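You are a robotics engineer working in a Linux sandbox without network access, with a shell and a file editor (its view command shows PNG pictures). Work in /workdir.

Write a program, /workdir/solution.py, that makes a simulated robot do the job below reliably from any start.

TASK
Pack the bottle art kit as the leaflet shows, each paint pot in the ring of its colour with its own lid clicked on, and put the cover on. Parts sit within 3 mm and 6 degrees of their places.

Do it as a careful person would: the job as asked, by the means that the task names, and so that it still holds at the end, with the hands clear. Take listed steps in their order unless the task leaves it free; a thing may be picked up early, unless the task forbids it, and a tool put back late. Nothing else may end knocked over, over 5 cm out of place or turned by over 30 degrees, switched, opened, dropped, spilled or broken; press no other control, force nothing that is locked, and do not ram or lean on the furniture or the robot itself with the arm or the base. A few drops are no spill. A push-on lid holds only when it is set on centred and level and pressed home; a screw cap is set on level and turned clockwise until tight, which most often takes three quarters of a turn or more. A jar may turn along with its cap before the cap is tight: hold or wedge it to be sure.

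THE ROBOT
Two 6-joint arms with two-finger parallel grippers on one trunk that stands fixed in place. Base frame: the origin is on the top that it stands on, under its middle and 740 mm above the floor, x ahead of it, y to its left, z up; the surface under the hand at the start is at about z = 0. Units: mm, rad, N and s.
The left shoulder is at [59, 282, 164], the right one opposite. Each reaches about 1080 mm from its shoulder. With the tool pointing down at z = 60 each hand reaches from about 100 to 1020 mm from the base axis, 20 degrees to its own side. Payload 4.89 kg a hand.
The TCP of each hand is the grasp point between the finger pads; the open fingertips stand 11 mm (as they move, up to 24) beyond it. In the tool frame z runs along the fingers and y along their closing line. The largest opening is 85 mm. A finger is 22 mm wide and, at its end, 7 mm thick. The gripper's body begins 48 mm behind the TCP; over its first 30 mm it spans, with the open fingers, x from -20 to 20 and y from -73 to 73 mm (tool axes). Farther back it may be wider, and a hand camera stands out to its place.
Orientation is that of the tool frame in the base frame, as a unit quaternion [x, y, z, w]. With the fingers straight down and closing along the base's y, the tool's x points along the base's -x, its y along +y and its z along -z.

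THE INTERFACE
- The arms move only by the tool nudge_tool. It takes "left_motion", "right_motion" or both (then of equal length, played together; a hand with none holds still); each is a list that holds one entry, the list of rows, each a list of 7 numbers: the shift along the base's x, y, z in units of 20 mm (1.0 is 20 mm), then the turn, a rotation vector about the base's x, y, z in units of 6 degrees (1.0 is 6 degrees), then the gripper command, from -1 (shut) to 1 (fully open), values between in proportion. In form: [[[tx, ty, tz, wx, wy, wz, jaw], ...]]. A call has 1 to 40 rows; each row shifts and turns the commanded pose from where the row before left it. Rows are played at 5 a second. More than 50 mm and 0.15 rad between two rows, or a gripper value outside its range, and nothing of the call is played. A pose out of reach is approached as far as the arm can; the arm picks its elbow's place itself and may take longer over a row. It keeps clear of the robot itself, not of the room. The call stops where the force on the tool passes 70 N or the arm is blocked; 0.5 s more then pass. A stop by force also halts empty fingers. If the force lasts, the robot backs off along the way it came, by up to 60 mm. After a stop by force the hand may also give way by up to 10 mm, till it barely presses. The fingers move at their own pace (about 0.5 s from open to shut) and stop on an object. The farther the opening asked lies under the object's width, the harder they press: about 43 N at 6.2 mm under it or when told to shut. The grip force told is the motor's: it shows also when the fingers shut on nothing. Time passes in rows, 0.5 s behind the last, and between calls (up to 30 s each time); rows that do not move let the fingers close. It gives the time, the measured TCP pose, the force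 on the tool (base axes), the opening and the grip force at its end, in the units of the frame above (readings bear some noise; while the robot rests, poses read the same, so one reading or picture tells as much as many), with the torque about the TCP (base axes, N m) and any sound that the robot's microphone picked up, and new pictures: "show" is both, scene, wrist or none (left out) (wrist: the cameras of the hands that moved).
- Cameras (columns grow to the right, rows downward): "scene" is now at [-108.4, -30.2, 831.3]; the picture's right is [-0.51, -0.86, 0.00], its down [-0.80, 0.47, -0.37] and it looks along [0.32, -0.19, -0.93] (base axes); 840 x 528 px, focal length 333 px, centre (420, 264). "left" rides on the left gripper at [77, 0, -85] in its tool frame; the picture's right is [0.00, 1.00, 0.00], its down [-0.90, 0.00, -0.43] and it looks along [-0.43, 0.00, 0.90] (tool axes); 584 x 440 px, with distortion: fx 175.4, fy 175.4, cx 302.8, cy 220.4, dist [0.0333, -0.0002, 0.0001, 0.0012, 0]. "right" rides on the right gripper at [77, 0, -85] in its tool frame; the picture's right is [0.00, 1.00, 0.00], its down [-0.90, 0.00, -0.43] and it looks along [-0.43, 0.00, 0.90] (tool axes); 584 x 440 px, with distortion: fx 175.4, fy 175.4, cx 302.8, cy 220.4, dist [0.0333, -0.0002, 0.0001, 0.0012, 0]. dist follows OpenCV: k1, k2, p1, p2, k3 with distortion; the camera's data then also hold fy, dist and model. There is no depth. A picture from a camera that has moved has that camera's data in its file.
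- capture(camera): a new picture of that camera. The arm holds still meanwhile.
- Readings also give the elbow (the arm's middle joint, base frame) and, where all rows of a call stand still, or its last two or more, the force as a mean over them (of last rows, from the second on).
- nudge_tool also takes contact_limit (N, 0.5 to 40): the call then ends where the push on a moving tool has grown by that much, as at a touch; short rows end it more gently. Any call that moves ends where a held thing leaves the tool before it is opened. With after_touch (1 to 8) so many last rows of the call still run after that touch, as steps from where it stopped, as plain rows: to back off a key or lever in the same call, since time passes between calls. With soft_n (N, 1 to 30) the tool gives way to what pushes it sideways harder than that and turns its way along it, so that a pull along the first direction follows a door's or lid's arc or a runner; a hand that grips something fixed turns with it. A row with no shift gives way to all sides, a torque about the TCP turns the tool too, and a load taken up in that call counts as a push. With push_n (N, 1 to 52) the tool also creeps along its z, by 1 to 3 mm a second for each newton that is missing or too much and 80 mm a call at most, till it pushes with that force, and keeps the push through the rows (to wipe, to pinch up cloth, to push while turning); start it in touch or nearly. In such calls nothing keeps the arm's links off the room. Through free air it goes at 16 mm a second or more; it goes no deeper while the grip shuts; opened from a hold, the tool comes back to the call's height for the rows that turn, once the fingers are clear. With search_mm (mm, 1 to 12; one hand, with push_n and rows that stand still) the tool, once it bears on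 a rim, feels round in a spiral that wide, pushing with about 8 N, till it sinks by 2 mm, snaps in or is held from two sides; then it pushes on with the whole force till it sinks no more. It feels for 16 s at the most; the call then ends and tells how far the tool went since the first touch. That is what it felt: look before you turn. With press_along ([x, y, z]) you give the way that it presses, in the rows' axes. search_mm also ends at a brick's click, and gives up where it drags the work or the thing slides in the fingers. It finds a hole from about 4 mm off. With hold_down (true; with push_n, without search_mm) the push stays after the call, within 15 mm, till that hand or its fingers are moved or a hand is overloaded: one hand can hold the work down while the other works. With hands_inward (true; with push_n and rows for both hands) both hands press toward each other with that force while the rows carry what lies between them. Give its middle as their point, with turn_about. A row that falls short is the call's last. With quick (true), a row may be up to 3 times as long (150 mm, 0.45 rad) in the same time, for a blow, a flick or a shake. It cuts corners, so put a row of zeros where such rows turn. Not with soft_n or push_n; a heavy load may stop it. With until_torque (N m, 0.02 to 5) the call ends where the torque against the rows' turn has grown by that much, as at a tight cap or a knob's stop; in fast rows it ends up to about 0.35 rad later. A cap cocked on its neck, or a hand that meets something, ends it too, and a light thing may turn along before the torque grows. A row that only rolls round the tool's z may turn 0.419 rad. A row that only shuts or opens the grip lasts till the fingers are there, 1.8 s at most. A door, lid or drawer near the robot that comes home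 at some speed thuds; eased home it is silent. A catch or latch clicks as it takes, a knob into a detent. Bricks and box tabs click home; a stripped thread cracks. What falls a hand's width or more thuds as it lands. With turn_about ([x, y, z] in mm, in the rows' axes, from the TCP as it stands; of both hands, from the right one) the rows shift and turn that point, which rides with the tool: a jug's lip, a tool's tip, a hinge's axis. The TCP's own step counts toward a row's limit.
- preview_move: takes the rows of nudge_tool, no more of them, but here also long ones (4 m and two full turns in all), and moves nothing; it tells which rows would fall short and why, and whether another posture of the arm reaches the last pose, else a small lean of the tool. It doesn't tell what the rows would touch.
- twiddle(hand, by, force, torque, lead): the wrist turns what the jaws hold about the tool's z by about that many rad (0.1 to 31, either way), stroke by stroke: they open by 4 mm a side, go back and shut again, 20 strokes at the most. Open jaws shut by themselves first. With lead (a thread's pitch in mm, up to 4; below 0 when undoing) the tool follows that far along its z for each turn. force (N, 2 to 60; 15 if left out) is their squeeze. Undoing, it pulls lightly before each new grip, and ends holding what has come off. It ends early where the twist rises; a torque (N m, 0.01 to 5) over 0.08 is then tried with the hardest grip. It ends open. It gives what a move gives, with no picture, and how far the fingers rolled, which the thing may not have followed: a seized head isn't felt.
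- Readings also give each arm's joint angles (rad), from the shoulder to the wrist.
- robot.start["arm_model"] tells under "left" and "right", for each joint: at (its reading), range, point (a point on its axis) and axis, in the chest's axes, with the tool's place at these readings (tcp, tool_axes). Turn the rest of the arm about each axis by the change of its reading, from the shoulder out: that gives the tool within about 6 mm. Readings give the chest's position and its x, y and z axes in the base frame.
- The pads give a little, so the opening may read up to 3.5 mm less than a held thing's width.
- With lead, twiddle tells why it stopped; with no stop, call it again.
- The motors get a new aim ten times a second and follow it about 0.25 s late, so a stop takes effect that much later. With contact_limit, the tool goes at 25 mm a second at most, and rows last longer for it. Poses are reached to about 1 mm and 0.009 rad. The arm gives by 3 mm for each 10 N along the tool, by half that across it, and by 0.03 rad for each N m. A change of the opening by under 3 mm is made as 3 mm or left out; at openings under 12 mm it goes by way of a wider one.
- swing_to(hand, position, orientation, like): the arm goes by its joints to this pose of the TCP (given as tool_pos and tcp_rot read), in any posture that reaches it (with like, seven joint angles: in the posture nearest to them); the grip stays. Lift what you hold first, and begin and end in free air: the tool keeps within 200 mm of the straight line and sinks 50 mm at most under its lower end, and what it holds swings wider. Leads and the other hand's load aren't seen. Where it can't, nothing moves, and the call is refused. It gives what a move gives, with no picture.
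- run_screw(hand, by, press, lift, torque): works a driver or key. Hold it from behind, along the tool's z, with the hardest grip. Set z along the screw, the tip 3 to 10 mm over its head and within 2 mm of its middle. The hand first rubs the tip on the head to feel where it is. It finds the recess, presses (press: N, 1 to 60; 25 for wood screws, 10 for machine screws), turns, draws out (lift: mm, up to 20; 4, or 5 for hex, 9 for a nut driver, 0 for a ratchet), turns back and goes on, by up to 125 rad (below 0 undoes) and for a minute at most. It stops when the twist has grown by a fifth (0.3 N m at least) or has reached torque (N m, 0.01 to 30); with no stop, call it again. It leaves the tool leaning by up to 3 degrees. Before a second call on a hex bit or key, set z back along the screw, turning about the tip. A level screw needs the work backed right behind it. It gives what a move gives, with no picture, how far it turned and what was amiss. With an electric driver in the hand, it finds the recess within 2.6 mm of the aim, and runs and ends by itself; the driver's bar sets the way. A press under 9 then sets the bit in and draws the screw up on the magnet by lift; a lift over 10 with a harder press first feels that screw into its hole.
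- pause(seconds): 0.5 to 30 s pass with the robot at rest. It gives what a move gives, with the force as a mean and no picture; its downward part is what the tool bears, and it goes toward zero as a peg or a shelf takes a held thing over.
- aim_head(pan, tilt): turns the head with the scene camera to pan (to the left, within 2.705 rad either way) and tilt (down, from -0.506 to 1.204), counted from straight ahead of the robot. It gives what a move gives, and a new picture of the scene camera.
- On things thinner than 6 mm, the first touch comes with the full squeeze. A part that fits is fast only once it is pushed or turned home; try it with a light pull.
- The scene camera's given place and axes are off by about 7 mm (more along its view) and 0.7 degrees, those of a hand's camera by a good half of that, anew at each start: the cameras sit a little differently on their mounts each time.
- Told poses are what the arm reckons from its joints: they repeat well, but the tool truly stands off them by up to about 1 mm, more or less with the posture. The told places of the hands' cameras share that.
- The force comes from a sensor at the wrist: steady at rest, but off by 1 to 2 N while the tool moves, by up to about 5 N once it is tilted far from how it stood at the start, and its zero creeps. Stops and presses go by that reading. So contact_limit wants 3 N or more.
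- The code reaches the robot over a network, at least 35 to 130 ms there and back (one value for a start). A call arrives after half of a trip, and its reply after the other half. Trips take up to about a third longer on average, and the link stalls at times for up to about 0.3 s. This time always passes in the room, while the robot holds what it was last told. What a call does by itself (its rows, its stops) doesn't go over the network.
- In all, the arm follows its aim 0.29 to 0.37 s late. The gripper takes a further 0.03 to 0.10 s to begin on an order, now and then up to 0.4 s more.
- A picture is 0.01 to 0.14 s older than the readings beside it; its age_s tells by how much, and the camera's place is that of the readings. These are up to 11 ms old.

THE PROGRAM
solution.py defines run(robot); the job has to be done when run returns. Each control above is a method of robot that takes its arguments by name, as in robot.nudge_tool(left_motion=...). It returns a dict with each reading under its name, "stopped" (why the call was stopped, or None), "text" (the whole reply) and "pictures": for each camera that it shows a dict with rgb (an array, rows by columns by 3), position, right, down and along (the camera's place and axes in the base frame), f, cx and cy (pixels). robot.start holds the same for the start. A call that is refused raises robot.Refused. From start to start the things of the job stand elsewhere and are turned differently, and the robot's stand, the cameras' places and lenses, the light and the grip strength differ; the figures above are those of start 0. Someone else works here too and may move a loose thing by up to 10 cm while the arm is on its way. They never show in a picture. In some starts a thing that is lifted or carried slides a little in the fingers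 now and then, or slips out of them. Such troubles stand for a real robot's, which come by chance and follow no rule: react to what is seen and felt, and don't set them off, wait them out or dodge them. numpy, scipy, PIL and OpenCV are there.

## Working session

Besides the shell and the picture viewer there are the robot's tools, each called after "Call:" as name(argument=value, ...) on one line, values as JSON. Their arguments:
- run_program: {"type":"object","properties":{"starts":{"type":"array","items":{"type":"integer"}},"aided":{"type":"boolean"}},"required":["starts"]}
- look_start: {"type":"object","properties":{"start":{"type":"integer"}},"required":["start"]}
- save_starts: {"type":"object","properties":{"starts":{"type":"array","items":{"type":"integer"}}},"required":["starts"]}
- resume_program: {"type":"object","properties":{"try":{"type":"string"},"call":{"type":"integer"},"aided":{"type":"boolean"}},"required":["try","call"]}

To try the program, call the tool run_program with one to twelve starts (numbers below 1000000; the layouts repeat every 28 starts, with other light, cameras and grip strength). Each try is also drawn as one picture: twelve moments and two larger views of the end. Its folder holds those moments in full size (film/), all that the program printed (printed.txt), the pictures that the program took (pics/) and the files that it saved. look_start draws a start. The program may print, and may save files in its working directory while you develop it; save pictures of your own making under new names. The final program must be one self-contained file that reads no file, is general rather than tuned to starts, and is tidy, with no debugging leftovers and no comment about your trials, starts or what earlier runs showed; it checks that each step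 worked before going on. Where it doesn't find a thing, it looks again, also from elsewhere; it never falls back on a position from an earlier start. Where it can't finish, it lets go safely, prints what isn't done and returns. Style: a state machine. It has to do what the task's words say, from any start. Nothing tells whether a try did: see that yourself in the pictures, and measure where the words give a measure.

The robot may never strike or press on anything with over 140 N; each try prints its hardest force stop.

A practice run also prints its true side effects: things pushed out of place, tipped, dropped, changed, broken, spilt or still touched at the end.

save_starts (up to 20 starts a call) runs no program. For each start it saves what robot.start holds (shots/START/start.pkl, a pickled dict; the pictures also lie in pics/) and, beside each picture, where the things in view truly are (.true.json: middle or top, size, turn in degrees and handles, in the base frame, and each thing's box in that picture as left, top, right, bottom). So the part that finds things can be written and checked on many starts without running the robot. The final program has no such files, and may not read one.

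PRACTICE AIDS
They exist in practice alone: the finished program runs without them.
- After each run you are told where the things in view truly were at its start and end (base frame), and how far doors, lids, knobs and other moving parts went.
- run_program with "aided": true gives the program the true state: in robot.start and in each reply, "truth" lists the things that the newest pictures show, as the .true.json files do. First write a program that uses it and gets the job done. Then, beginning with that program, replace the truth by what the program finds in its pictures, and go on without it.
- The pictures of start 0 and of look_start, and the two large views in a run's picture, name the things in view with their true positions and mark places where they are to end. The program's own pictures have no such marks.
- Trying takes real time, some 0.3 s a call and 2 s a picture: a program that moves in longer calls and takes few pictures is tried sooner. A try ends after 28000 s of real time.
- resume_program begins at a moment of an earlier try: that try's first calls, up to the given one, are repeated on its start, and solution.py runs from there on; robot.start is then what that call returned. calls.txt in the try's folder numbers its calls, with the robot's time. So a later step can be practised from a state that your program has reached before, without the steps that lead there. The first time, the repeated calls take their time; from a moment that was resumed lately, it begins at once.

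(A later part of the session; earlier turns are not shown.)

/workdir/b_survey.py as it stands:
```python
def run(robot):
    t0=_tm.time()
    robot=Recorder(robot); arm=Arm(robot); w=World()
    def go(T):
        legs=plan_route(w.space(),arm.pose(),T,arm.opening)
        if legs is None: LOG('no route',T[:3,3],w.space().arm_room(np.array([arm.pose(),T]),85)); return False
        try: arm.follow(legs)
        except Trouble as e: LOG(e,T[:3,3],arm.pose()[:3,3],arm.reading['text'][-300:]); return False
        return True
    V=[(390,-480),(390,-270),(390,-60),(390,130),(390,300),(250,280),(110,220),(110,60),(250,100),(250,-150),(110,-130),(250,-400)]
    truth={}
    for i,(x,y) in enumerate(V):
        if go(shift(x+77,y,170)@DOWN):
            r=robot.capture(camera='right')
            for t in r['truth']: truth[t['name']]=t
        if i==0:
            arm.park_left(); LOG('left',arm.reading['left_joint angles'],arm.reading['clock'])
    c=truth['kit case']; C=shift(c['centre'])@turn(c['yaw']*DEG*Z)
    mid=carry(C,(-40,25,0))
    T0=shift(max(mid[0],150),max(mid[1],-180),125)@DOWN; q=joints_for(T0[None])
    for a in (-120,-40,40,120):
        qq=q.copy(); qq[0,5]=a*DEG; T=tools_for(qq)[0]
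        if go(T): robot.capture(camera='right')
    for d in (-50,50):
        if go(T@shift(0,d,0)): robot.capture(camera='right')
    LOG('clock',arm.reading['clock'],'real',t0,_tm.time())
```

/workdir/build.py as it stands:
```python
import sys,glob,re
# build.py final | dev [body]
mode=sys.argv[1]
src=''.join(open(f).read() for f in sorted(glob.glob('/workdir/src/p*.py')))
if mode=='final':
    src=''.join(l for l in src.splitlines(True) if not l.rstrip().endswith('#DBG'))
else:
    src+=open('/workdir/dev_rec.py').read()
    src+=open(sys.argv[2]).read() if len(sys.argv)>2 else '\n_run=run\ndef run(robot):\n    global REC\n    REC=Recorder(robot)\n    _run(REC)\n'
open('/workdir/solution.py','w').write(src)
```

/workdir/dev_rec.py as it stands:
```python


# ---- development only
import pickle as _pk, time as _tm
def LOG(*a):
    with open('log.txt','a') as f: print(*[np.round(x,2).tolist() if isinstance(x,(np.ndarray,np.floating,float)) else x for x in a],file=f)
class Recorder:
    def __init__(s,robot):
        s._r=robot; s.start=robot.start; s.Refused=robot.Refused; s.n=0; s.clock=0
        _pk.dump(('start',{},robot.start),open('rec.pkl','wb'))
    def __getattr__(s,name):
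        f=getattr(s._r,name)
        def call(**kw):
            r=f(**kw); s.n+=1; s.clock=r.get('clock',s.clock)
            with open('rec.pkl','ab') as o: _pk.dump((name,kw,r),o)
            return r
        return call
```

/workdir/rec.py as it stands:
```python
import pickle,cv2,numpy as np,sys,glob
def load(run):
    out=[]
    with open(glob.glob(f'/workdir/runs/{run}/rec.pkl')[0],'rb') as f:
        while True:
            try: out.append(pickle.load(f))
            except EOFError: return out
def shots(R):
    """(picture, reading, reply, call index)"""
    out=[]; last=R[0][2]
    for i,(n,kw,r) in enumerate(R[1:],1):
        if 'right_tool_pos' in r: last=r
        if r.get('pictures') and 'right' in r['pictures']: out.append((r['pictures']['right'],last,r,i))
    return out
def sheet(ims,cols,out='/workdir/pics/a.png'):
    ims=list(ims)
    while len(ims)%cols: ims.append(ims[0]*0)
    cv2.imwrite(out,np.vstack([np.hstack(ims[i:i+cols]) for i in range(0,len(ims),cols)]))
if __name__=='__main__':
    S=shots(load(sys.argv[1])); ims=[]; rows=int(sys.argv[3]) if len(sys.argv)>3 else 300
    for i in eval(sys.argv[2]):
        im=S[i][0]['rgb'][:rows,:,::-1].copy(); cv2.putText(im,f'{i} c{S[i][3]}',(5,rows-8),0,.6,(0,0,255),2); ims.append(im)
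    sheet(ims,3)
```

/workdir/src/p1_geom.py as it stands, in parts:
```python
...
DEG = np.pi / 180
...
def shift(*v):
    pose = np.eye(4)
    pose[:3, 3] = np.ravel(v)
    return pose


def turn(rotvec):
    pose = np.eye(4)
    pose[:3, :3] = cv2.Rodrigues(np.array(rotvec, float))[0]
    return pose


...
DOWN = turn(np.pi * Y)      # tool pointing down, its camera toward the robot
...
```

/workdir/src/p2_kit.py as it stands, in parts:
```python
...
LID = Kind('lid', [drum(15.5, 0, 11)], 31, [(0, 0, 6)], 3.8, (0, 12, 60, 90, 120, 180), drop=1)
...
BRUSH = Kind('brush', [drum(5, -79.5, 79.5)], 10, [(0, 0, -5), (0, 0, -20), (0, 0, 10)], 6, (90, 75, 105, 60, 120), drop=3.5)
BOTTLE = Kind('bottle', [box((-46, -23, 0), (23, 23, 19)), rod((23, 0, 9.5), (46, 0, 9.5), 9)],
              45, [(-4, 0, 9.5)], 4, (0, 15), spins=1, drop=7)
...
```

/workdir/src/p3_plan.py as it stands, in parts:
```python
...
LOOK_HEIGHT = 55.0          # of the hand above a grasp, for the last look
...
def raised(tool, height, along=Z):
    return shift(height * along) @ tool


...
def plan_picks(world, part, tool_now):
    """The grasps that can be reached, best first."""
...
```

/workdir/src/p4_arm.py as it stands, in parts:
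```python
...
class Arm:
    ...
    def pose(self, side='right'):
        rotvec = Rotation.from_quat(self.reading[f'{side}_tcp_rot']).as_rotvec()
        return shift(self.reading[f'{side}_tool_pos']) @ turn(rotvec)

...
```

View /workdir/pics/a.png

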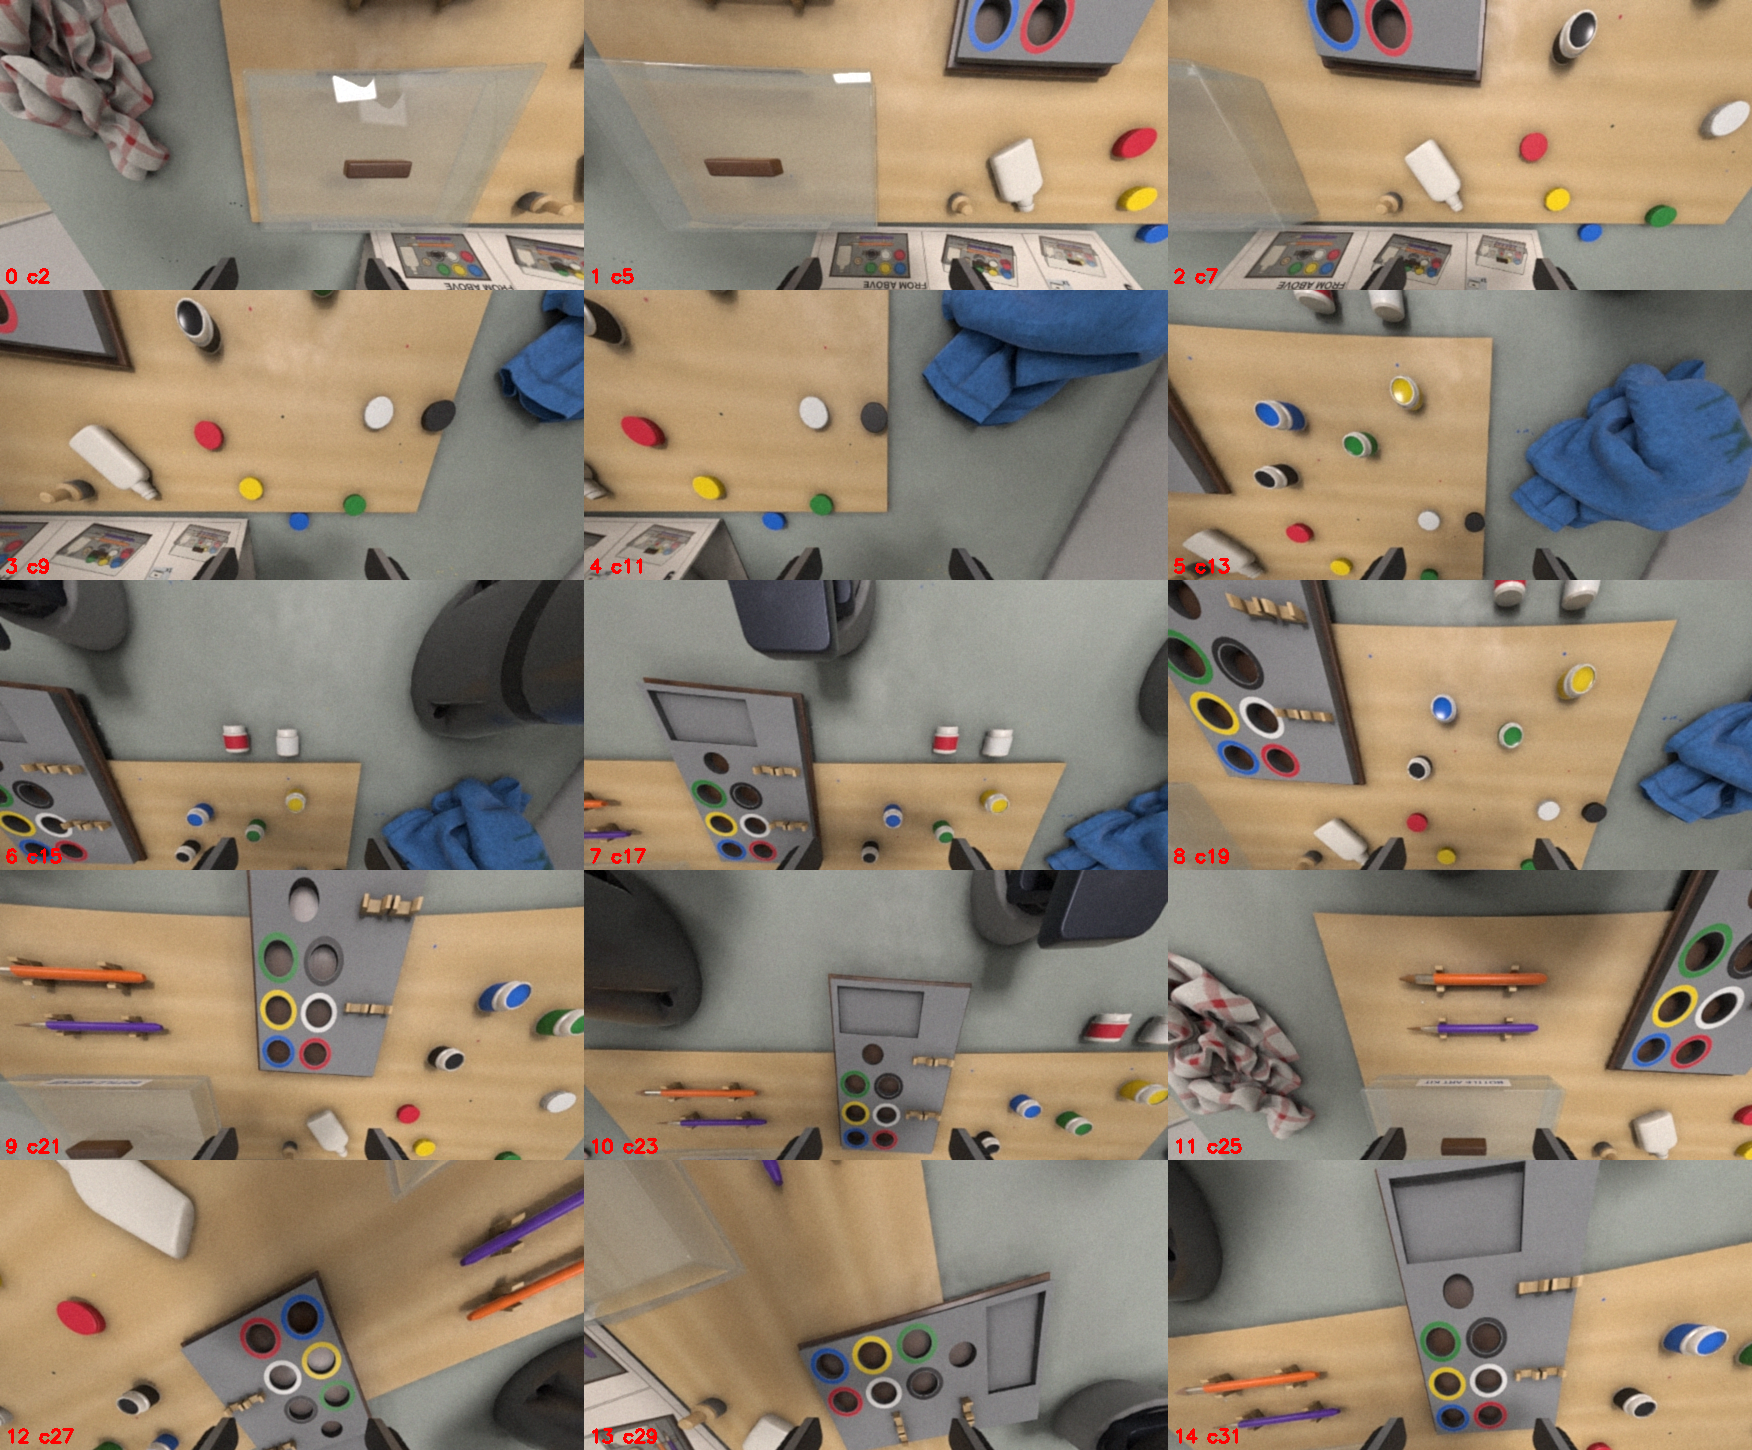

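```bash
cd /workdir; python3 - <<'E'
from rec import *
from scipy.spatial.transform import Rotation as Ro
np.set_printoptions(precision=1,suppress=True,linewidth=200)
for run in ['011_start0','011_start19']:
    R=load(run); p=np.array(R[0][2]['right_tool_pos']); cum=p.copy(); E=[];C=[]; Q=Ro.from_quat(R[0][2]['right_tcp_rot']); QC=Q; A=[]
    for n,kw,r in R[1:]:
        if n=='nudge_tool' and 'right_motion' in kw:
            rows=np.array(kw['right_motion'][0]); d=rows[:,:3].sum(0)*20; cum+=d
            for w in rows[:,3:6]: QC=Ro.from_rotvec(np.radians(w*6))*QC
            q=np.array(r['right_tool_pos']); E.append(q-p-d); C.append(q-cum); p=q
            A.append(np.degrees((Ro.from_quat(r['right_tcp_rot'])*QC.inv()).as_rotvec()))
    print('step err\n',np.array(E).T,'\ncum err\n',np.array(C).T,'\ncum rot\n',np.array(A).T)
print(R[5][2]['text'][:300])
E
```

```text
step err
 [[-0.3  0.2  0.   0.  -0.2  0.9 -0.2 -0.4  1.1 -1.8  0.5 -0.2 -0.3 -0.1 -0.  -0.   0.1 -0.1]
 [-0.1  0.1  0.3 -0.5 -0.6  0.5 -0.2  0.2 -0.1  0.2  0.3 -0.7  0.2 -0.1  0.  -0.1 -0.1  0. ]
 [ 0.9 -0.9  0.1  0.3 -0.9  1.1 -0.7  0.2 -0.3 -0.7  0.6 -0.2 -0.4  0.4  0.1 -0.4  0.4  0.3]] 
cum err
 [[-0.3 -0.1 -0.1 -0.1 -0.3  0.6  0.4 -0.   1.1 -0.7 -0.2 -0.4 -0.7 -0.9 -0.9 -1.  -0.9 -1. ]
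 [-0.1  0.   0.3 -0.2 -0.8 -0.3 -0.5 -0.3 -0.4 -0.2  0.1 -0.6 -0.4 -0.5 -0.5 -0.6 -0.7 -0.7]
 [ 0.9  0.   0.1  0.4 -0.5  0.6 -0.1  0.1 -0.2 -0.9 -0.3 -0.5 -0.9 -0.5 -0.4 -0.8 -0.4 -0.1]] 
cum rot
 [[ 0.2 -0.2 -0.1 -0.1  0.   0.1  0.2  0.2 -0.   0.1 -0.1  0.2 -0.1  0.  -0.2 -0.1  0.1 -0.1]
 [ 0.   0.1 -0.  -0.2  0.1 -0.1 -0.3 -0.   0.1 -0.  -0.3  0.1  0.  -0.2 -0.   0.  -0.2  0.1]
 [ 0.   0.  -0.  -0.   0.   0.   0.  -0.   0.1  0.2  0.3 -0.   0.   0.2 -0.1  0.   0.2  0. ]]
step err
 [[-0.4 -0.2 -0.2  0.4 -0.2  0.1 -0.2  0.4  0.7 -1.  -0.5  0.   0.6 -0.9 -0.2  0.3 -0.1 -0.1]
 [-0.6 -0.8  0.2  0.4  0.4 -0.3  0.2  0.1  0.5  0.1 -0.5  0.2 -0.6  0.1  0.3  0.1 -0.1  0.1]
 [ 0.1 -0.3  0.1 -0.3  0.4  0.2  0.3 -1.1  0.5 -0.2  0.2  0.   0.1 -0.2 -0.2  0.2 -0.2 -0.2]] 
cum err
 [[-0.4 -0.6 -0.8 -0.4 -0.6 -0.5 -0.7 -0.3  0.4 -0.6 -1.1 -1.1 -0.5 -1.5 -1.7 -1.4 -1.5 -1.6]
 [-0.6 -1.4 -1.2 -0.8 -0.4 -0.7 -0.5 -0.4  0.1  0.2 -0.3 -0.1 -0.7 -0.7 -0.4 -0.4 -0.4 -0.3]
 [ 0.1 -0.2 -0.1 -0.4 -0.   0.2  0.5 -0.6 -0.1 -0.3 -0.1 -0.1  0.  -0.2 -0.4 -0.2 -0.4 -0.6]] 
cum rot
 [[ 0.2  0.  -0.2 -0.1  0.1  0.   0.1  0.2  0.1  0.3  0.2  0.3 -0.2 -0.1 -0.2  0.2  0.1  0. ]
 [-0.1  0.   0.  -0.1 -0.2  0.1 -0.2 -0.1  0.1  0.1 -0.1  0.   0.  -0.1 -0.2 -0.2 -0.1  0.3]
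 [ 0.   0.   0.  -0.  -0.   0.  -0.1 -0.1 -0.1 -0.1 -0.1 -0.1 -0.1  0.1  0.2 -0.2  0.1  0.3]]
taken
```

```bash
cd /workdir; python3 - <<'E'
s=open('b_survey.py').read()
s=s.replace("    LOG('clock'",'''    b=truth['purple kit brush']['centre']; w.board=shift(b[0]+235.5,b[1]+266,0)
    nm={'pot':'%s kit pot','lid':'%s kit pot lid','brush':'%s kit brush'}
    for p in [w.case]+w.parts:
        k=p.kind.name
        t=truth.get(nm[k]%p.colour if k in nm else {'dauber':'sponge dauber','bottle':'practice bottle','cover':'clear kit cover','case':'kit case'}[k])
        if t is None: continue
        R=turn(t['yaw']*DEG*Z)
        if p.kind is BRUSH: R=turn(-90*DEG*Z)@turn(90*DEG*Y)
        elif p.kind is BOTTLE: R=turn((t['yaw']+90)*DEG*Z)
        elif t['tilt']: R=turn((1 if p.kind is LID else -1)*t['tilt']*DEG*Y)@(R if not p.kind.round else np.eye(4))
        p.pose=shift(t['centre'])@R@shift(-p.kind.middle)
    for p in sorted([p for p in w.parts if p.pose is not None],key=lambda p:-p.pose[1,3]):
        picks=plan_picks(w,p,arm.pose())
        if not picks: LOG('no pick',str(p)); continue
        k=picks[0]; arm.opening=max(k.opening,50)
        if go(raised(k.tool,LOOK_HEIGHT,k.along)): r=robot.capture(camera='right'); LOG('look',robot.n,str(p))
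    arm.opening=85
    if go(shift(330,-60,150)@DOWN):
        rng=np.random.default_rng(int(b[1])%7); LOG('EXP',robot.n)
        def rel(d,n=1,**kw):
            arm.reading=robot.nudge_tool(right_motion=[[[*[float(x)/20/n for x in d],0,0,0,1.0]]*n],**kw)
        for i in range(8):
            rel([0,0,18]); rel([*rng.uniform(-1.5,1.5,2),-12],2); rel([*rng.uniform(-.5,.5,2),-6],2,contact_limit=5)
    LOG('clock\'''')
open('b_survey.py','w').write(s)
E
python3 build.py dev b_survey.py
```

```text
(no output)
```

Call:
run_program(starts=[4,5,6,7,10,11,13,14,18,22,23,25], aided=true)

```text
start 4: the program ran to its end; ended at 123 s after 94 calls; force stops 0; side effects: none; picture: runs/012_start4/film.png
truly, at the start (base frame, mm): kit case middle [262.0, -178.0, 26.0], turned -90.0 degrees; blue kit pot middle [241.0, 198.0, 24.0], turned 79.0 degrees; yellow kit pot middle [91.0, -6.0, 15.0], turned 77.0 degrees; green kit pot middle [318.0, 122.0, 24.0], turned 148.0 degrees; red kit pot middle [118.0, 66.0, 15.0], turned 125.0 degrees; white kit pot middle [175.0, 78.0, 24.0], turned -123.0 degrees; black kit pot middle [287.0, 12.0, 24.0], turned -90.0 degrees; practice bottle middle [434.0, -142.0, 19.0], turned 86.0 degrees; sponge dauber middle [469.0, -290.0, 29.0], turned 120.0 degrees; purple kit brush middle [273.0, -447.0, 24.0], turned -90.0 degrees; clear kit cover middle [417.0, -458.0, 45.0], turned -90.0 degrees; blue kit pot lid middle [393.0, -38.0, 14.0], turned -18.0 degrees; yellow kit pot lid middle [525.0, 124.0, 5.0], turned -3.0 degrees; green kit pot lid middle [381.0, 46.0, 14.0], turned 108.0 degrees; red kit pot lid middle [346.0, 224.0, 14.0], turned 3.0 degrees; white kit pot lid middle [438.0, 197.0, 14.0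], turned 118.0 degrees
truly, at the end (base frame, mm): kit case middle [262.0, -178.0, 26.0], turned -90.0 degrees; blue kit pot middle [241.0, 198.0, 24.0], turned 79.0 degrees; yellow kit pot middle [91.0, -6.0, 15.0], turned 77.0 degrees; green kit pot middle [318.0, 122.0, 24.0], turned 148.0 degrees; red kit pot middle [118.0, 66.0, 15.0], turned 125.0 degrees; white kit pot middle [175.0, 78.0, 24.0], turned -123.0 degrees; black kit pot middle [287.0, 12.0, 24.0], turned -90.0 degrees; practice bottle middle [434.0, -142.0, 19.0], turned 86.0 degrees; sponge dauber middle [469.0, -290.0, 29.0], turned 120.0 degrees; orange kit brush middle [222.0, -447.0, 24.0], turned -90.0 degrees; purple kit brush middle [273.0, -447.0, 24.0], turned -90.0 degrees; clear kit cover middle [417.0, -458.0, 45.0], turned -90.0 degrees; blue kit pot lid middle [393.0, -38.0, 14.0], turned -18.0 degrees; yellow kit pot lid middle [525.0, 124.0, 5.0], turned -3.0 degrees; green kit pot lid middle [381.0, 46.0, 14.0], turned 108.0 degrees; red kit pot lid middle [346.0, 224.0, 14.0], turned 3.0 degrees

start 5: the program ran to its end; ended at 123 s after 92 calls; force stops 0; side effects: none; picture: runs/012_start5/film.png
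truly, at the start (base frame, mm): kit case middle [262.0, -78.0, 26.0], turned -90.0 degrees; blue kit pot middle [337.0, 118.0, 24.0], turned -49.0 degrees; yellow kit pot middle [55.0, 136.0, 15.0], turned 168.0 degrees; green kit pot middle [118.0, 11.0, 15.0], turned 24.0 degrees; red kit pot middle [180.0, 224.0, 24.0], turned -173.0 degrees; white kit pot middle [44.0, 275.0, 15.0], turned 7.0 degrees; black kit pot middle [274.0, 285.0, 24.0], turned -94.0 degrees; practice bottle middle [419.0, 17.0, 19.0], turned 178.0 degrees; sponge dauber middle [330.0, -273.0, 29.0], turned 104.0 degrees; orange kit brush middle [222.0, -348.0, 24.0], turned -90.0 degrees; purple kit brush middle [272.0, -348.0, 24.0], turned -90.0 degrees; clear kit cover middle [428.0, -433.0, 45.0], turned -172.0 degrees; blue kit pot lid middle [375.0, 287.0, 14.0], turned 69.0 degrees; yellow kit pot lid middle [520.0, 175.0, 10.0], turned -83.0 degrees; green kit pot lid middle [372.0, 168.0, 14.0], turned 11.0 degrees; red kit pot lid middle [422.0, -73.0, 14.0], turned -122.0 degrees
truly, at the end (base frame, mm): kit case middle [262.0, -78.0, 26.0], turned -90.0 degrees; blue kit pot middle [337.0, 118.0, 24.0], turned -49.0 degrees; yellow kit pot middle [55.0, 136.0, 15.0], turned 168.0 degrees; green kit pot middle [118.0, 11.0, 15.0], turned 24.0 degrees; red kit pot middle [180.0, 224.0, 24.0], turned -173.0 degrees; white kit pot middle [44.0, 275.0, 15.0], turned 7.0 degrees; black kit pot middle [274.0, 285.0, 24.0], turned -94.0 degrees; practice bottle middle [419.0, 17.0, 19.0], turned 178.0 degrees; sponge dauber middle [330.0, -273.0, 29.0], turned 104.0 degrees; orange kit brush middle [222.0, -348.0, 24.0], turned -90.0 degrees; purple kit brush middle [272.0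, -348.0, 24.0], turned -90.0 degrees; clear kit cover middle [428.0, -433.0, 45.0], turned -172.0 degrees; blue kit pot lid middle [375.0, 287.0, 14.0], turned 69.0 degrees; yellow kit pot lid middle [520.0, 175.0, 10.0], turned -83.0 degrees; green kit pot lid middle [372.0, 168.0, 14.0], turned 11.0 degrees; red kit pot lid middle [422.0, -73.0, 14.0], turned -122.0 degrees

start 6: the program ran to its end; ended at 119 s after 90 calls; force stops 0; side effects: none; picture: runs/012_start6/film.png
truly, at the start (base frame, mm): kit case middle [127.0, -168.0, 24.0], turned -2.0 degrees; blue kit pot middle [234.0, 203.0, 24.0], turned -49.0 degrees; yellow kit pot middle [187.0, 144.0, 24.0], turned -173.0 degrees; green kit pot middle [331.0, 35.0, 24.0], turned 154.0 degrees; red kit pot middle [176.0, 219.0, 24.0], turned 43.0 degrees; white kit pot middle [170.0, 324.0, 24.0], turned -66.0 degrees; black kit pot middle [328.0, 101.0, 24.0], turned 36.0 degrees; practice bottle middle [341.0, -46.0, 19.0], turned 66.0 degrees; sponge dauber middle [440.0, -167.0, 29.0], turned -150.0 degrees; orange kit brush middle [204.0, -344.0, 24.0], turned -91.0 degrees; purple kit brush middle [254.0, -346.0, 24.0], turned -91.0 degrees; clear kit cover middle [370.0, -369.0, 45.0], turned -83.0 degrees; blue kit pot lid middle [442.0, 218.0, 14.0], turned 179.0 degrees; yellow kit pot lid middle [499.0, 231.0, 14.0], turned -100.0 degrees; green kit pot lid middle [448.0, 292.0, 14.0], turned -58.0 degrees; red kit pot lid middle [356.0, 186.0, 14.0], turned 118.0 degrees
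truly, at the end (base frame, mm): kit case middle [127.0, -168.0, 24.0], turned -2.0 degrees; blue kit pot middle [234.0, 203.0, 24.0], turned -49.0 degrees; yellow kit pot middle [187.0, 144.0, 24.0], turned -173.0 degrees; green kit pot middle [331.0, 35.0, 24.0], turned 154.0 degrees; red kit pot middle [176.0, 219.0, 24.0], turned 43.0 degrees; white kit pot middle [170.0, 324.0, 24.0], turned -66.0 degrees; black kit pot middle [328.0, 101.0, 24.0], turned 36.0 degrees; practice bottle middle [341.0, -46.0, 19.0], turned 66.0 degrees; sponge dauber middle [440.0, -167.0, 29.0], turned -150.0 degrees; orange kit brush middle [204.0, -344.0, 24.0], turned -91.0 degrees; purple kit brush middle [254.0, -346.0, 24.0], turned -91.0 degrees; clear kit cover middle [370.0, -369.0, 45.0], turned -83.0 degrees; blue kit pot lid middle [442.0, 218.0, 14.0], turned 179.0 degrees; yellow kit pot lid middle [499.0, 231.0, 14.0], turned -100.0 degrees; green kit pot lid middle [448.0, 292.0, 14.0], turned -58.0 degrees; red kit pot lid middle [356.0, 186.0, 14.0], turned 118.0 degrees

start 7: the program ran to its end; ended at 125 s after 92 calls; force stops 0; side effects: none; picture: runs/012_start7/film.png
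truly, at the start (base frame, mm): kit case middle [181.0, -153.0, 26.0], turned -180.0 degrees; blue kit pot middle [246.0, 231.0, 24.0], turned 54.0 degrees; yellow kit pot middle [196.0, 118.0, 24.0], turned -11.0 degrees; green kit pot middle [279.0, 296.0, 24.0], turned 141.0 degrees; red kit pot middle [41.0, 238.0, 15.0], turned -156.0 degrees; white kit pot middle [86.0, 122.0, 15.0], turned -88.0 degrees; black kit pot middle [287.0, 112.0, 24.0], turned -90.0 degrees; practice bottle middle [511.0, 208.0, 19.0], turned -119.0 degrees; sponge dauber middle [471.0, -193.0, 29.0], turned -163.0 degrees; orange kit brush middle [222.0, -348.0, 24.0], turned -90.0 degrees; purple kit brush middle [272.0, -348.0, 24.0], turned -90.0 degrees; clear kit cover middle [463.0, -411.0, 45.0], turned -10.0 degrees; blue kit pot lid middle [445.0, 1.0, 14.0], turned -63.0 degrees; yellow kit pot lid middle [394.0, 269.0, 14.0], turned 87.0 degrees; green kit pot lid middle [387.0, 182.0, 14.0], turned 71.0 degrees; red kit pot lid middle [461.0, 57.0, 14.0], turned 27.0 degrees
truly, at the end (base frame, mm): kit case middle [181.0, -153.0, 26.0], turned -180.0 degrees; blue kit pot middle [246.0, 231.0, 24.0], turned 54.0 degrees; yellow kit pot middle [196.0, 118.0, 24.0], turned -11.0 degrees; green kit pot middle [279.0, 296.0, 24.0], turned 141.0 degrees; red kit pot middle [41.0, 238.0, 15.0], turned -156.0 degrees; white kit pot middle [86.0, 122.0, 15.0], turned -88.0 degrees; black kit pot middle [287.0, 112.0, 24.0], turned -90.0 degrees; practice bottle middle [511.0, 208.0, 19.0], turned -119.0 degrees; sponge dauber middle [471.0, -193.0, 29.0], turned -163.0 degrees; orange kit brush middle [222.0, -348.0, 24.0], turned -90.0 degrees; purple kit brush middle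 [272.0, -348.0, 24.0], turned -90.0 degrees; clear kit cover middle [463.0, -411.0, 45.0], turned -10.0 degrees; blue kit pot lid middle [445.0, 1.0, 14.0], turned -63.0 degrees; yellow kit pot lid middle [394.0, 269.0, 14.0], turned 87.0 degrees; green kit pot lid middle [387.0, 182.0, 14.0], turned 71.0 degrees; red kit pot lid middle [461.0, 57.0, 14.0], turned 27.0 degrees

start 10: the program ran to its end; ended at 123 s after 92 calls; force stops 0; side effects: none; picture: runs/012_start10/film.png
truly, at the start (base frame, mm): kit case middle [225.0, -113.0, 26.0], turned 173.0 degrees; blue kit pot middle [251.0, 303.0, 24.0], turned -113.0 degrees; yellow kit pot middle [221.0, 152.0, 24.0], turned 105.0 degrees; green kit pot middle [307.0, 229.0, 24.0], turned 8.0 degrees; red kit pot middle [170.0, 98.0, 24.0], turned -130.0 degrees; white kit pot middle [76.0, 65.0, 15.0], turned -33.0 degrees; black kit pot middle [341.0, 38.0, 24.0], turned -167.0 degrees; practice bottle middle [432.0, -43.0, 19.0], turned -138.0 degrees; sponge dauber middle [419.0, -184.0, 29.0], turned 26.0 degrees; orange kit brush middle [222.0, -348.0, 24.0], turned -90.0 degrees; purple kit brush middle [272.0, -348.0, 24.0], turned -90.0 degrees; clear kit cover middle [480.0, -451.0, 42.0], turned -155.0 degrees; blue kit pot lid middle [516.0, 175.0, 11.0], turned 104.0 degrees; yellow kit pot lid middle [394.0, 321.0, 14.0], turned -41.0 degrees; green kit pot lid middle [457.0, 330.0, 14.0], turned -39.0 degrees; red kit pot lid middle [397.0, 60.0, 14.0], turned 98.0 degrees
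truly, at the end (base frame, mm): kit case middle [225.0, -113.0, 26.0], turned 173.0 degrees; blue kit pot middle [251.0, 303.0, 24.0], turned -113.0 degrees; yellow kit pot middle [221.0, 152.0, 24.0], turned 105.0 degrees; green kit pot middle [307.0, 229.0, 24.0], turned 8.0 degrees; red kit pot middle [170.0, 98.0, 24.0], turned -130.0 degrees; white kit pot middle [76.0, 65.0, 15.0], turned -33.0 degrees; black kit pot middle [341.0, 38.0, 24.0], turned -167.0 degrees; practice bottle middle [432.0, -43.0, 19.0], turned -138.0 degrees; sponge dauber middle [419.0, -184.0, 29.0], turned 26.0 degrees; orange kit brush middle [222.0, -348.0, 24.0], turned -90.0 degrees; purple kit brush middle [272.0, -348.0, 24.0], turned -90.0 degrees; clear kit cover middle [480.0, -451.0, 42.0], turned -155.0 degrees; blue kit pot lid middle [516.0, 175.0, 11.0], turned 104.0 degrees; yellow kit pot lid middle [394.0, 321.0, 14.0], turned -41.0 degrees; green kit pot lid middle [457.0, 330.0, 14.0], turned -39.0 degrees; red kit pot lid middle [397.0, 60.0, 14.0], turned 98.0 degrees

start 11: the program ran to its end; ended at 117 s after 92 calls; force stops 0; side effects: none; picture: runs/012_start11/film.png
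truly, at the start (base frame, mm): kit case middle [154.0, -140.0, 25.0], turned -177.0 degrees; blue kit pot middle [225.0, 9.0, 24.0], turned 42.0 degrees; yellow kit pot middle [115.0, 103.0, 15.0], turned 138.0 degrees; green kit pot middle [287.0, 62.0, 24.0], turned -112.0 degrees; red kit pot middle [148.0, 70.0, 14.0], turned 90.0 degrees; white kit pot middle [185.0, 213.0, 24.0], turned -137.0 degrees; black kit pot middle [288.0, 2.0, 24.0], turned 113.0 degrees; practice bottle middle [407.0, 6.0, 19.0], turned 12.0 degrees; sponge dauber middle [329.0, -140.0, 29.0], turned 149.0 degrees; orange kit brush middle [222.0, -348.0, 24.0], turned -90.0 degrees; purple kit brush middle [272.0, -348.0, 24.0], turned -90.0 degrees; clear kit cover middle [417.0, -358.0, 45.0], turned -90.0 degrees; blue kit pot lid middle [357.0, 205.0, 14.0], turned 176.0 degrees; yellow kit pot lid middle [502.0, 193.0, 14.0], turned 36.0 degrees; green kit pot lid middle [476.0, 266.0, 14.0], turned 60.0 degrees; red kit pot lid middle [451.0, 95.0, 14.0], turned 14.0 degrees
truly, at the end (base frame, mm): kit case middle [154.0, -140.0, 25.0], turned -177.0 degrees; blue kit pot middle [225.0, 9.0, 24.0], turned 42.0 degrees; yellow kit pot middle [115.0, 103.0, 15.0], turned 138.0 degrees; green kit pot middle [287.0, 62.0, 24.0], turned -112.0 degrees; red kit pot middle [148.0, 70.0, 14.0], turned 90.0 degrees; white kit pot middle [185.0, 213.0, 24.0], turned -137.0 degrees; black kit pot middle [288.0, 2.0, 24.0], turned 113.0 degrees; practice bottle middle [407.0, 6.0, 19.0], turned 12.0 degrees; sponge dauber middle [329.0, -140.0, 29.0], turned 149.0 degrees; orange kit brush middle [222.0, -348.0, 24.0], turned -90.0 degrees; purple kit brush middle [272.0, -348.0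, 24.0], turned -90.0 degrees; clear kit cover middle [417.0, -358.0, 45.0], turned -90.0 degrees; blue kit pot lid middle [357.0, 205.0, 14.0], turned 176.0 degrees; yellow kit pot lid middle [502.0, 193.0, 14.0], turned 36.0 degrees; green kit pot lid middle [476.0, 266.0, 14.0], turned 60.0 degrees; red kit pot lid middle [451.0, 95.0, 14.0], turned 14.0 degrees

start 13: the program ran to its end; ended at 122 s after 94 calls; force stops 0; side effects: none; picture: runs/012_start13/film.png
truly, at the start (base frame, mm): kit case middle [262.0, -78.0, 26.0], turned -90.0 degrees; blue kit pot middle [305.0, 302.0, 24.0], turned 63.0 degrees; yellow kit pot middle [147.0, 129.0, 15.0], turned -140.0 degrees; green kit pot middle [337.0, 247.0, 24.0], turned -21.0 degrees; red kit pot middle [194.0, 229.0, 24.0], turned -25.0 degrees; black kit pot middle [284.0, 254.0, 24.0], turned -8.0 degrees; practice bottle middle [441.0, -37.0, 19.0], turned 113.0 degrees; sponge dauber middle [452.0, -107.0, 29.0], turned -151.0 degrees; orange kit brush middle [222.0, -348.0, 24.0], turned -90.0 degrees; purple kit brush middle [272.0, -348.0, 24.0], turned -90.0 degrees; clear kit cover middle [417.0, -358.0, 45.0], turned -90.0 degrees; blue kit pot lid middle [415.0, 49.0, 14.0], turned -165.0 degrees; yellow kit pot lid middle [471.0, 251.0, 14.0], turned 38.0 degrees; green kit pot lid middle [474.0, 47.0, 14.0], turned 6.0 degrees; red kit pot lid middle [512.0, 195.0, 12.0], turned 112.0 degrees; white kit pot lid middle [393.0, 213.0, 14.0], turned -18.0 degrees
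truly, at the end (base frame, mm): kit case middle [262.0, -78.0, 26.0], turned -90.0 degrees; blue kit pot middle [305.0, 302.0, 24.0], turned 63.0 degrees; yellow kit pot middle [147.0, 129.0, 15.0], turned -140.0 degrees; green kit pot middle [337.0, 247.0, 24.0], turned -21.0 degrees; red kit pot middle [194.0, 229.0, 24.0], turned -25.0 degrees; white kit pot middle [203.0, 277.0, 24.0], turned 8.0 degrees; black kit pot middle [284.0, 254.0, 24.0], turned -8.0 degrees; practice bottle middle [441.0, -37.0, 19.0], turned 113.0 degrees; sponge dauber middle [452.0, -107.0, 29.0], turned -151.0 degrees; orange kit brush middle [222.0, -348.0, 24.0], turned -90.0 degrees; purple kit brush middle [272.0, -348.0, 24.0], turned -90.0 degrees; clear kit cover middle [417.0, -358.0, 45.0], turned -90.0 degrees; blue kit pot lid middle [415.0, 49.0, 14.0], turned -165.0 degrees; yellow kit pot lid middle [471.0, 251.0, 14.0], turned 38.0 degrees; green kit pot lid middle [474.0, 47.0, 14.0], turned 6.0 degrees; red kit pot lid middle [512.0, 195.0, 12.0], turned 112.0 degrees

start 14: the program ran to its end; ended at 126 s after 95 calls; force stops 0; side effects: none; picture: runs/012_start14/film.png
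truly, at the start (base frame, mm): kit case middle [166.0, -158.0, 26.0], turned 88.0 degrees; blue kit pot middle [263.0, 124.0, 24.0], turned 90.0 degrees; yellow kit pot middle [200.0, 26.0, 24.0], turned 101.0 degrees; green kit pot middle [299.0, 13.0, 24.0], turned 150.0 degrees; red kit pot middle [173.0, 134.0, 24.0], turned 10.0 degrees; white kit pot middle [180.0, 221.0, 24.0], turned 42.0 degrees; black kit pot middle [244.0, 209.0, 24.0], turned 82.0 degrees; practice bottle middle [434.0, -15.0, 19.0], turned 98.0 degrees; sponge dauber middle [420.0, -355.0, 29.0], turned -163.0 degrees; purple kit brush middle [272.0, -448.0, 24.0], turned -90.0 degrees; clear kit cover middle [490.0, -515.0, 45.0], turned -5.0 degrees; blue kit pot lid middle [440.0, 75.0, 14.0], turned 58.0 degrees; yellow kit pot lid middle [397.0, -161.0, 14.0], turned -108.0 degrees; green kit pot lid middle [404.0, -93.0, 14.0], turned 35.0 degrees; red kit pot lid middle [512.0, 102.0, 12.0], turned 39.0 degrees; white kit pot lid middle [441.0, 232.0, 14.0], turned 47.0 degrees
truly, at the end (base frame, mm): kit case middle [166.0, -158.0, 26.0], turned 88.0 degrees; blue kit pot middle [263.0, 124.0, 24.0], turned 90.0 degrees; yellow kit pot middle [200.0, 26.0, 24.0], turned 101.0 degrees; green kit pot middle [299.0, 13.0, 24.0], turned 150.0 degrees; red kit pot middle [173.0, 134.0, 24.0], turned 10.0 degrees; white kit pot middle [180.0, 221.0, 24.0], turned 42.0 degrees; black kit pot middle [244.0, 209.0, 24.0], turned 82.0 degrees; practice bottle middle [434.0, -15.0, 19.0], turned 98.0 degrees; sponge dauber middle [420.0, -355.0, 29.0], turned -163.0 degrees; orange kit brush middle [222.0, -448.0, 24.0], turned -90.0 degrees; purple kit brush middle [272.0, -448.0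, 24.0], turned -90.0 degrees; clear kit cover middle [490.0, -515.0, 45.0], turned -5.0 degrees; blue kit pot lid middle [440.0, 75.0, 14.0], turned 58.0 degrees; yellow kit pot lid middle [397.0, -161.0, 14.0], turned -108.0 degrees; green kit pot lid middle [404.0, -93.0, 14.0], turned 35.0 degrees; red kit pot lid middle [512.0, 102.0, 12.0], turned 39.0 degrees

start 18: the program ran to its end; ended at 139 s after 93 calls; force stops 0; side effects: none; picture: runs/012_start18/film.png
truly, at the start (base frame, mm): kit case middle [218.0, -169.0, 26.0], turned 180.0 degrees; blue kit pot middle [258.0, 59.0, 24.0], turned 126.0 degrees; yellow kit pot middle [135.0, 65.0, 15.0], turned 25.0 degrees; green kit pot middle [304.0, 197.0, 24.0], turned 139.0 degrees; red kit pot middle [214.0, 137.0, 24.0], turned 158.0 degrees; white kit pot middle [137.0, -10.0, 14.0], turned -86.0 degrees; black kit pot middle [333.0, 65.0, 24.0], turned 95.0 degrees; practice bottle middle [454.0, -118.0, 19.0], turned -171.0 degrees; sponge dauber middle [378.0, -258.0, 29.0], turned -135.0 degrees; orange kit brush middle [222.0, -448.0, 24.0], turned -90.0 degrees; purple kit brush middle [272.0, -448.0, 24.0], turned -90.0 degrees; clear kit cover middle [417.0, -458.0, 45.0], turned -90.0 degrees; blue kit pot lid middle [512.0, 167.0, 12.0], turned 58.0 degrees; yellow kit pot lid middle [467.0, 36.0, 14.0], turned 174.0 degrees; green kit pot lid middle [379.0, -76.0, 14.0], turned -68.0 degrees; red kit pot lid middle [457.0, -34.0, 14.0], turned 144.0 degrees
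truly, at the end (base frame, mm): kit case middle [218.0, -169.0, 26.0], turned 180.0 degrees; blue kit pot middle [258.0, 59.0, 24.0], turned 126.0 degrees; yellow kit pot middle [135.0, 65.0, 15.0], turned 25.0 degrees; green kit pot middle [304.0, 197.0, 24.0], turned 139.0 degrees; red kit pot middle [214.0, 137.0, 24.0], turned 158.0 degrees; white kit pot middle [137.0, -10.0, 14.0], turned -86.0 degrees; black kit pot middle [333.0, 65.0, 24.0], turned 95.0 degrees; practice bottle middle [454.0, -118.0, 19.0], turned -171.0 degrees; sponge dauber middle [378.0, -258.0, 29.0], turned -135.0 degrees; orange kit brush middle [222.0, -448.0, 24.0], turned -90.0 degrees; purple kit brush middle [272.0, -448.0, 24.0], turned -90.0 degrees; clear kit cover middle [417.0, -458.0, 45.0], turned -90.0 degrees; blue kit pot lid middle [512.0, 167.0, 12.0], turned 58.0 degrees; yellow kit pot lid middle [467.0, 36.0, 14.0], turned 174.0 degrees; green kit pot lid middle [379.0, -76.0, 14.0], turned -68.0 degrees; red kit pot lid middle [457.0, -34.0, 14.0], turned 144.0 degrees

start 22: the program ran to its end; ended at 136 s after 95 calls; force stops 0; side effects: none; picture: runs/012_start22/film.png
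truly, at the start (base frame, mm): kit case middle [160.0, -211.0, 26.0], turned 7.0 degrees; blue kit pot middle [303.0, 203.0, 24.0], turned -118.0 degrees; yellow kit pot middle [223.0, 91.0, 24.0], turned -51.0 degrees; green kit pot middle [236.0, 195.0, 24.0], turned 114.0 degrees; red kit pot middle [37.0, 115.0, 15.0], turned 70.0 degrees; white kit pot middle [135.0, 91.0, 14.0], turned 89.0 degrees; black kit pot middle [333.0, -6.0, 24.0], turned 59.0 degrees; practice bottle middle [441.0, -175.0, 19.0], turned -126.0 degrees; sponge dauber middle [415.0, -280.0, 29.0], turned 82.0 degrees; purple kit brush middle [273.0, -447.0, 24.0], turned -90.0 degrees; clear kit cover middle [449.0, -533.0, 45.0], turned -27.0 degrees; blue kit pot lid middle [354.0, 189.0, 14.0], turned 4.0 degrees; yellow kit pot lid middle [488.0, 216.0, 14.0], turned 76.0 degrees; green kit pot lid middle [411.0, 132.0, 14.0], turned -30.0 degrees; red kit pot lid middle [465.0, 146.0, 14.0], turned -160.0 degrees; white kit pot lid middle [468.0, -58.0, 14.0], turned 46.0 degrees
truly, at the end (base frame, mm): kit case middle [160.0, -211.0, 26.0], turned 7.0 degrees; blue kit pot middle [303.0, 203.0, 24.0], turned -118.0 degrees; yellow kit pot middle [223.0, 91.0, 24.0], turned -51.0 degrees; green kit pot middle [236.0, 195.0, 24.0], turned 114.0 degrees; red kit pot middle [37.0, 115.0, 15.0], turned 70.0 degrees; white kit pot middle [135.0, 91.0, 14.0], turned 89.0 degrees; black kit pot middle [333.0, -6.0, 24.0], turned 59.0 degrees; practice bottle middle [441.0, -175.0, 19.0], turned -126.0 degrees; sponge dauber middle [415.0, -280.0, 29.0], turned 82.0 degrees; orange kit brush middle [222.0, -447.0, 24.0], turned -90.0 degrees; purple kit brush middle [273.0,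 -447.0, 24.0], turned -90.0 degrees; clear kit cover middle [449.0, -533.0, 45.0], turned -27.0 degrees; blue kit pot lid middle [354.0, 189.0, 14.0], turned 4.0 degrees; yellow kit pot lid middle [488.0, 216.0, 14.0], turned 76.0 degrees; green kit pot lid middle [411.0, 132.0, 14.0], turned -30.0 degrees; red kit pot lid middle [465.0, 146.0, 14.0], turned -160.0 degrees

start 23: the program ran to its end; ended at 129 s after 94 calls; force stops 0; side effects: none; picture: runs/012_start23/film.png
truly, at the start (base frame, mm): kit case middle [167.0, -201.0, 26.0], turned -8.0 degrees; blue kit pot middle [299.0, 5.0, 24.0], turned -105.0 degrees; yellow kit pot middle [67.0, 47.0, 15.0], turned 171.0 degrees; green kit pot middle [247.0, 210.0, 24.0], turned 23.0 degrees; red kit pot middle [178.0, 34.0, 24.0], turned 9.0 degrees; white kit pot middle [60.0, 121.0, 15.0], turned -151.0 degrees; black kit pot middle [112.0, -67.0, 15.0], turned 88.0 degrees; practice bottle middle [422.0, -118.0, 19.0], turned -82.0 degrees; sponge dauber middle [411.0, -273.0, 29.0], turned -118.0 degrees; purple kit brush middle [273.0, -447.0, 24.0], turned -90.0 degrees; clear kit cover middle [407.0, -477.0, 45.0], turned 90.0 degrees; blue kit pot lid middle [475.0, 85.0, 14.0], turned -79.0 degrees; yellow kit pot lid middle [468.0, 144.0, 14.0], turned -159.0 degrees; green kit pot lid middle [386.0, 223.0, 14.0], turned 16.0 degrees; red kit pot lid middle [377.0, 93.0, 14.0], turned -162.0 degrees; white kit pot lid middle [457.0, 217.0, 14.0], turned -76.0 degrees
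truly, at the end (base frame, mm): kit case middle [167.0, -201.0, 26.0], turned -8.0 degrees; blue kit pot middle [299.0, 5.0, 24.0], turned -105.0 degrees; yellow kit pot middle [67.0, 47.0, 15.0], turned 171.0 degrees; green kit pot middle [247.0, 210.0, 24.0], turned 23.0 degrees; red kit pot middle [178.0, 34.0, 24.0], turned 9.0 degrees; white kit pot middle [60.0, 121.0, 15.0], turned -151.0 degrees; black kit pot middle [112.0, -67.0, 15.0], turned 88.0 degrees; practice bottle middle [422.0, -118.0, 19.0], turned -82.0 degrees; sponge dauber middle [411.0, -273.0, 29.0], turned -118.0 degrees; orange kit brush middle [222.0, -447.0, 24.0], turned -90.0 degrees; purple kit brush middle [273.0, -447.0, 24.0], turned -90.0 degrees; clear kit cover middle [407.0, -477.0, 45.0], turned 90.0 degrees; blue kit pot lid middle [475.0, 85.0, 14.0], turned -79.0 degrees; yellow kit pot lid middle [468.0, 144.0, 14.0], turned -159.0 degrees; green kit pot lid middle [386.0, 223.0, 14.0], turned 16.0 degrees; red kit pot lid middle [377.0, 93.0, 14.0], turned -162.0 degrees

start 25: the program ran to its end; ended at 117 s after 92 calls; force stops 0; side effects: none; picture: runs/012_start25/film.png
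truly, at the start (base frame, mm): kit case middle [262.0, -78.0, 26.0], turned -90.0 degrees; blue kit pot middle [326.0, 182.0, 24.0], turned -82.0 degrees; yellow kit pot middle [-8.0, 112.0, 15.0], turned 1.0 degrees; green kit pot middle [246.0, 192.0, 24.0], turned -162.0 degrees; red kit pot middle [185.0, 260.0, 24.0], turned 167.0 degrees; white kit pot middle [201.0, 326.0, 24.0], turned 131.0 degrees; black kit pot middle [249.0, 268.0, 24.0], turned -57.0 degrees; practice bottle middle [446.0, 25.0, 19.0], turned 0.0 degrees; sponge dauber middle [457.0, -107.0, 29.0], turned -176.0 degrees; orange kit brush middle [222.0, -348.0, 24.0], turned -90.0 degrees; purple kit brush middle [272.0, -348.0, 24.0], turned -90.0 degrees; clear kit cover middle [417.0, -358.0, 45.0], turned -90.0 degrees; blue kit pot lid middle [399.0, -77.0, 14.0], turned -63.0 degrees; yellow kit pot lid middle [514.0, 241.0, 11.0], turned -118.0 degrees; green kit pot lid middle [374.0, 165.0, 14.0], turned 165.0 degrees; red kit pot lid middle [381.0, 337.0, 14.0], turned -66.0 degrees
truly, at the end (base frame, mm): kit case middle [262.0, -78.0, 26.0], turned -90.0 degrees; blue kit pot middle [326.0, 182.0, 24.0], turned -82.0 degrees; yellow kit pot middle [-8.0, 112.0, 15.0], turned 1.0 degrees; green kit pot middle [246.0, 192.0, 24.0], turned -162.0 degrees; red kit pot middle [185.0, 260.0, 24.0], turned 167.0 degrees; white kit pot middle [201.0, 326.0, 24.0], turned 131.0 degrees; black kit pot middle [249.0, 268.0, 24.0], turned -57.0 degrees; practice bottle middle [446.0, 25.0, 19.0], turned 0.0 degrees; sponge dauber middle [457.0, -107.0, 29.0], turned -176.0 degrees; orange kit brush middle [222.0, -348.0, 24.0], turned -90.0 degrees; purple kit brush middle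 [272.0, -348.0, 24.0], turned -90.0 degrees; clear kit cover middle [417.0, -358.0, 45.0], turned -90.0 degrees; blue kit pot lid middle [399.0, -77.0, 14.0], turned -63.0 degrees; yellow kit pot lid middle [514.0, 241.0, 11.0], turned -118.0 degrees; green kit pot lid middle [374.0, 165.0, 14.0], turned 165.0 degrees; red kit pot lid middle [381.0, 337.0, 14.0], turned -66.0 degrees
```

```bash
cd /workdir; grep -v -E "^(look|left|EXP)" runs/012*/log.txt | cut -c1-330
```

```text
runs/012_start10/log.txt:clock 123.4 real 1798587990.52 1798588123.92
runs/012_start11/log.txt:clock 117.3 real 1798588001.29 1798588135.17
runs/012_start13/log.txt:clock 121.8 real 1798588016.13 1798588150.59
runs/012_start14/log.txt:clock 125.5 real 1798588001.74 1798588145.83
runs/012_start18/log.txt:clock 138.6 real 1798588001.93 1798588153.76
runs/012_start22/log.txt:clock 136.3 real 1798588015.01 1798588161.69
runs/012_start23/log.txt:clock 129.3 real 1798587990.36 1798588135.73
runs/012_start25/log.txt:clock 116.9 real 1798588002.06 1798588135.62
runs/012_start4/log.txt:clock 122.6 real 1798588015.65 1798588156.94
runs/012_start5/log.txt:clock 123.5 real 1798587990.46 1798588125.03
runs/012_start6/log.txt:no pick purple brush
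runs/012_start6/log.txt:clock 118.7 real 1798587990.36 1798588121.97
runs/012_start7/log.txt:clock 125.1 real 1798588014.69 1798588150.35
```

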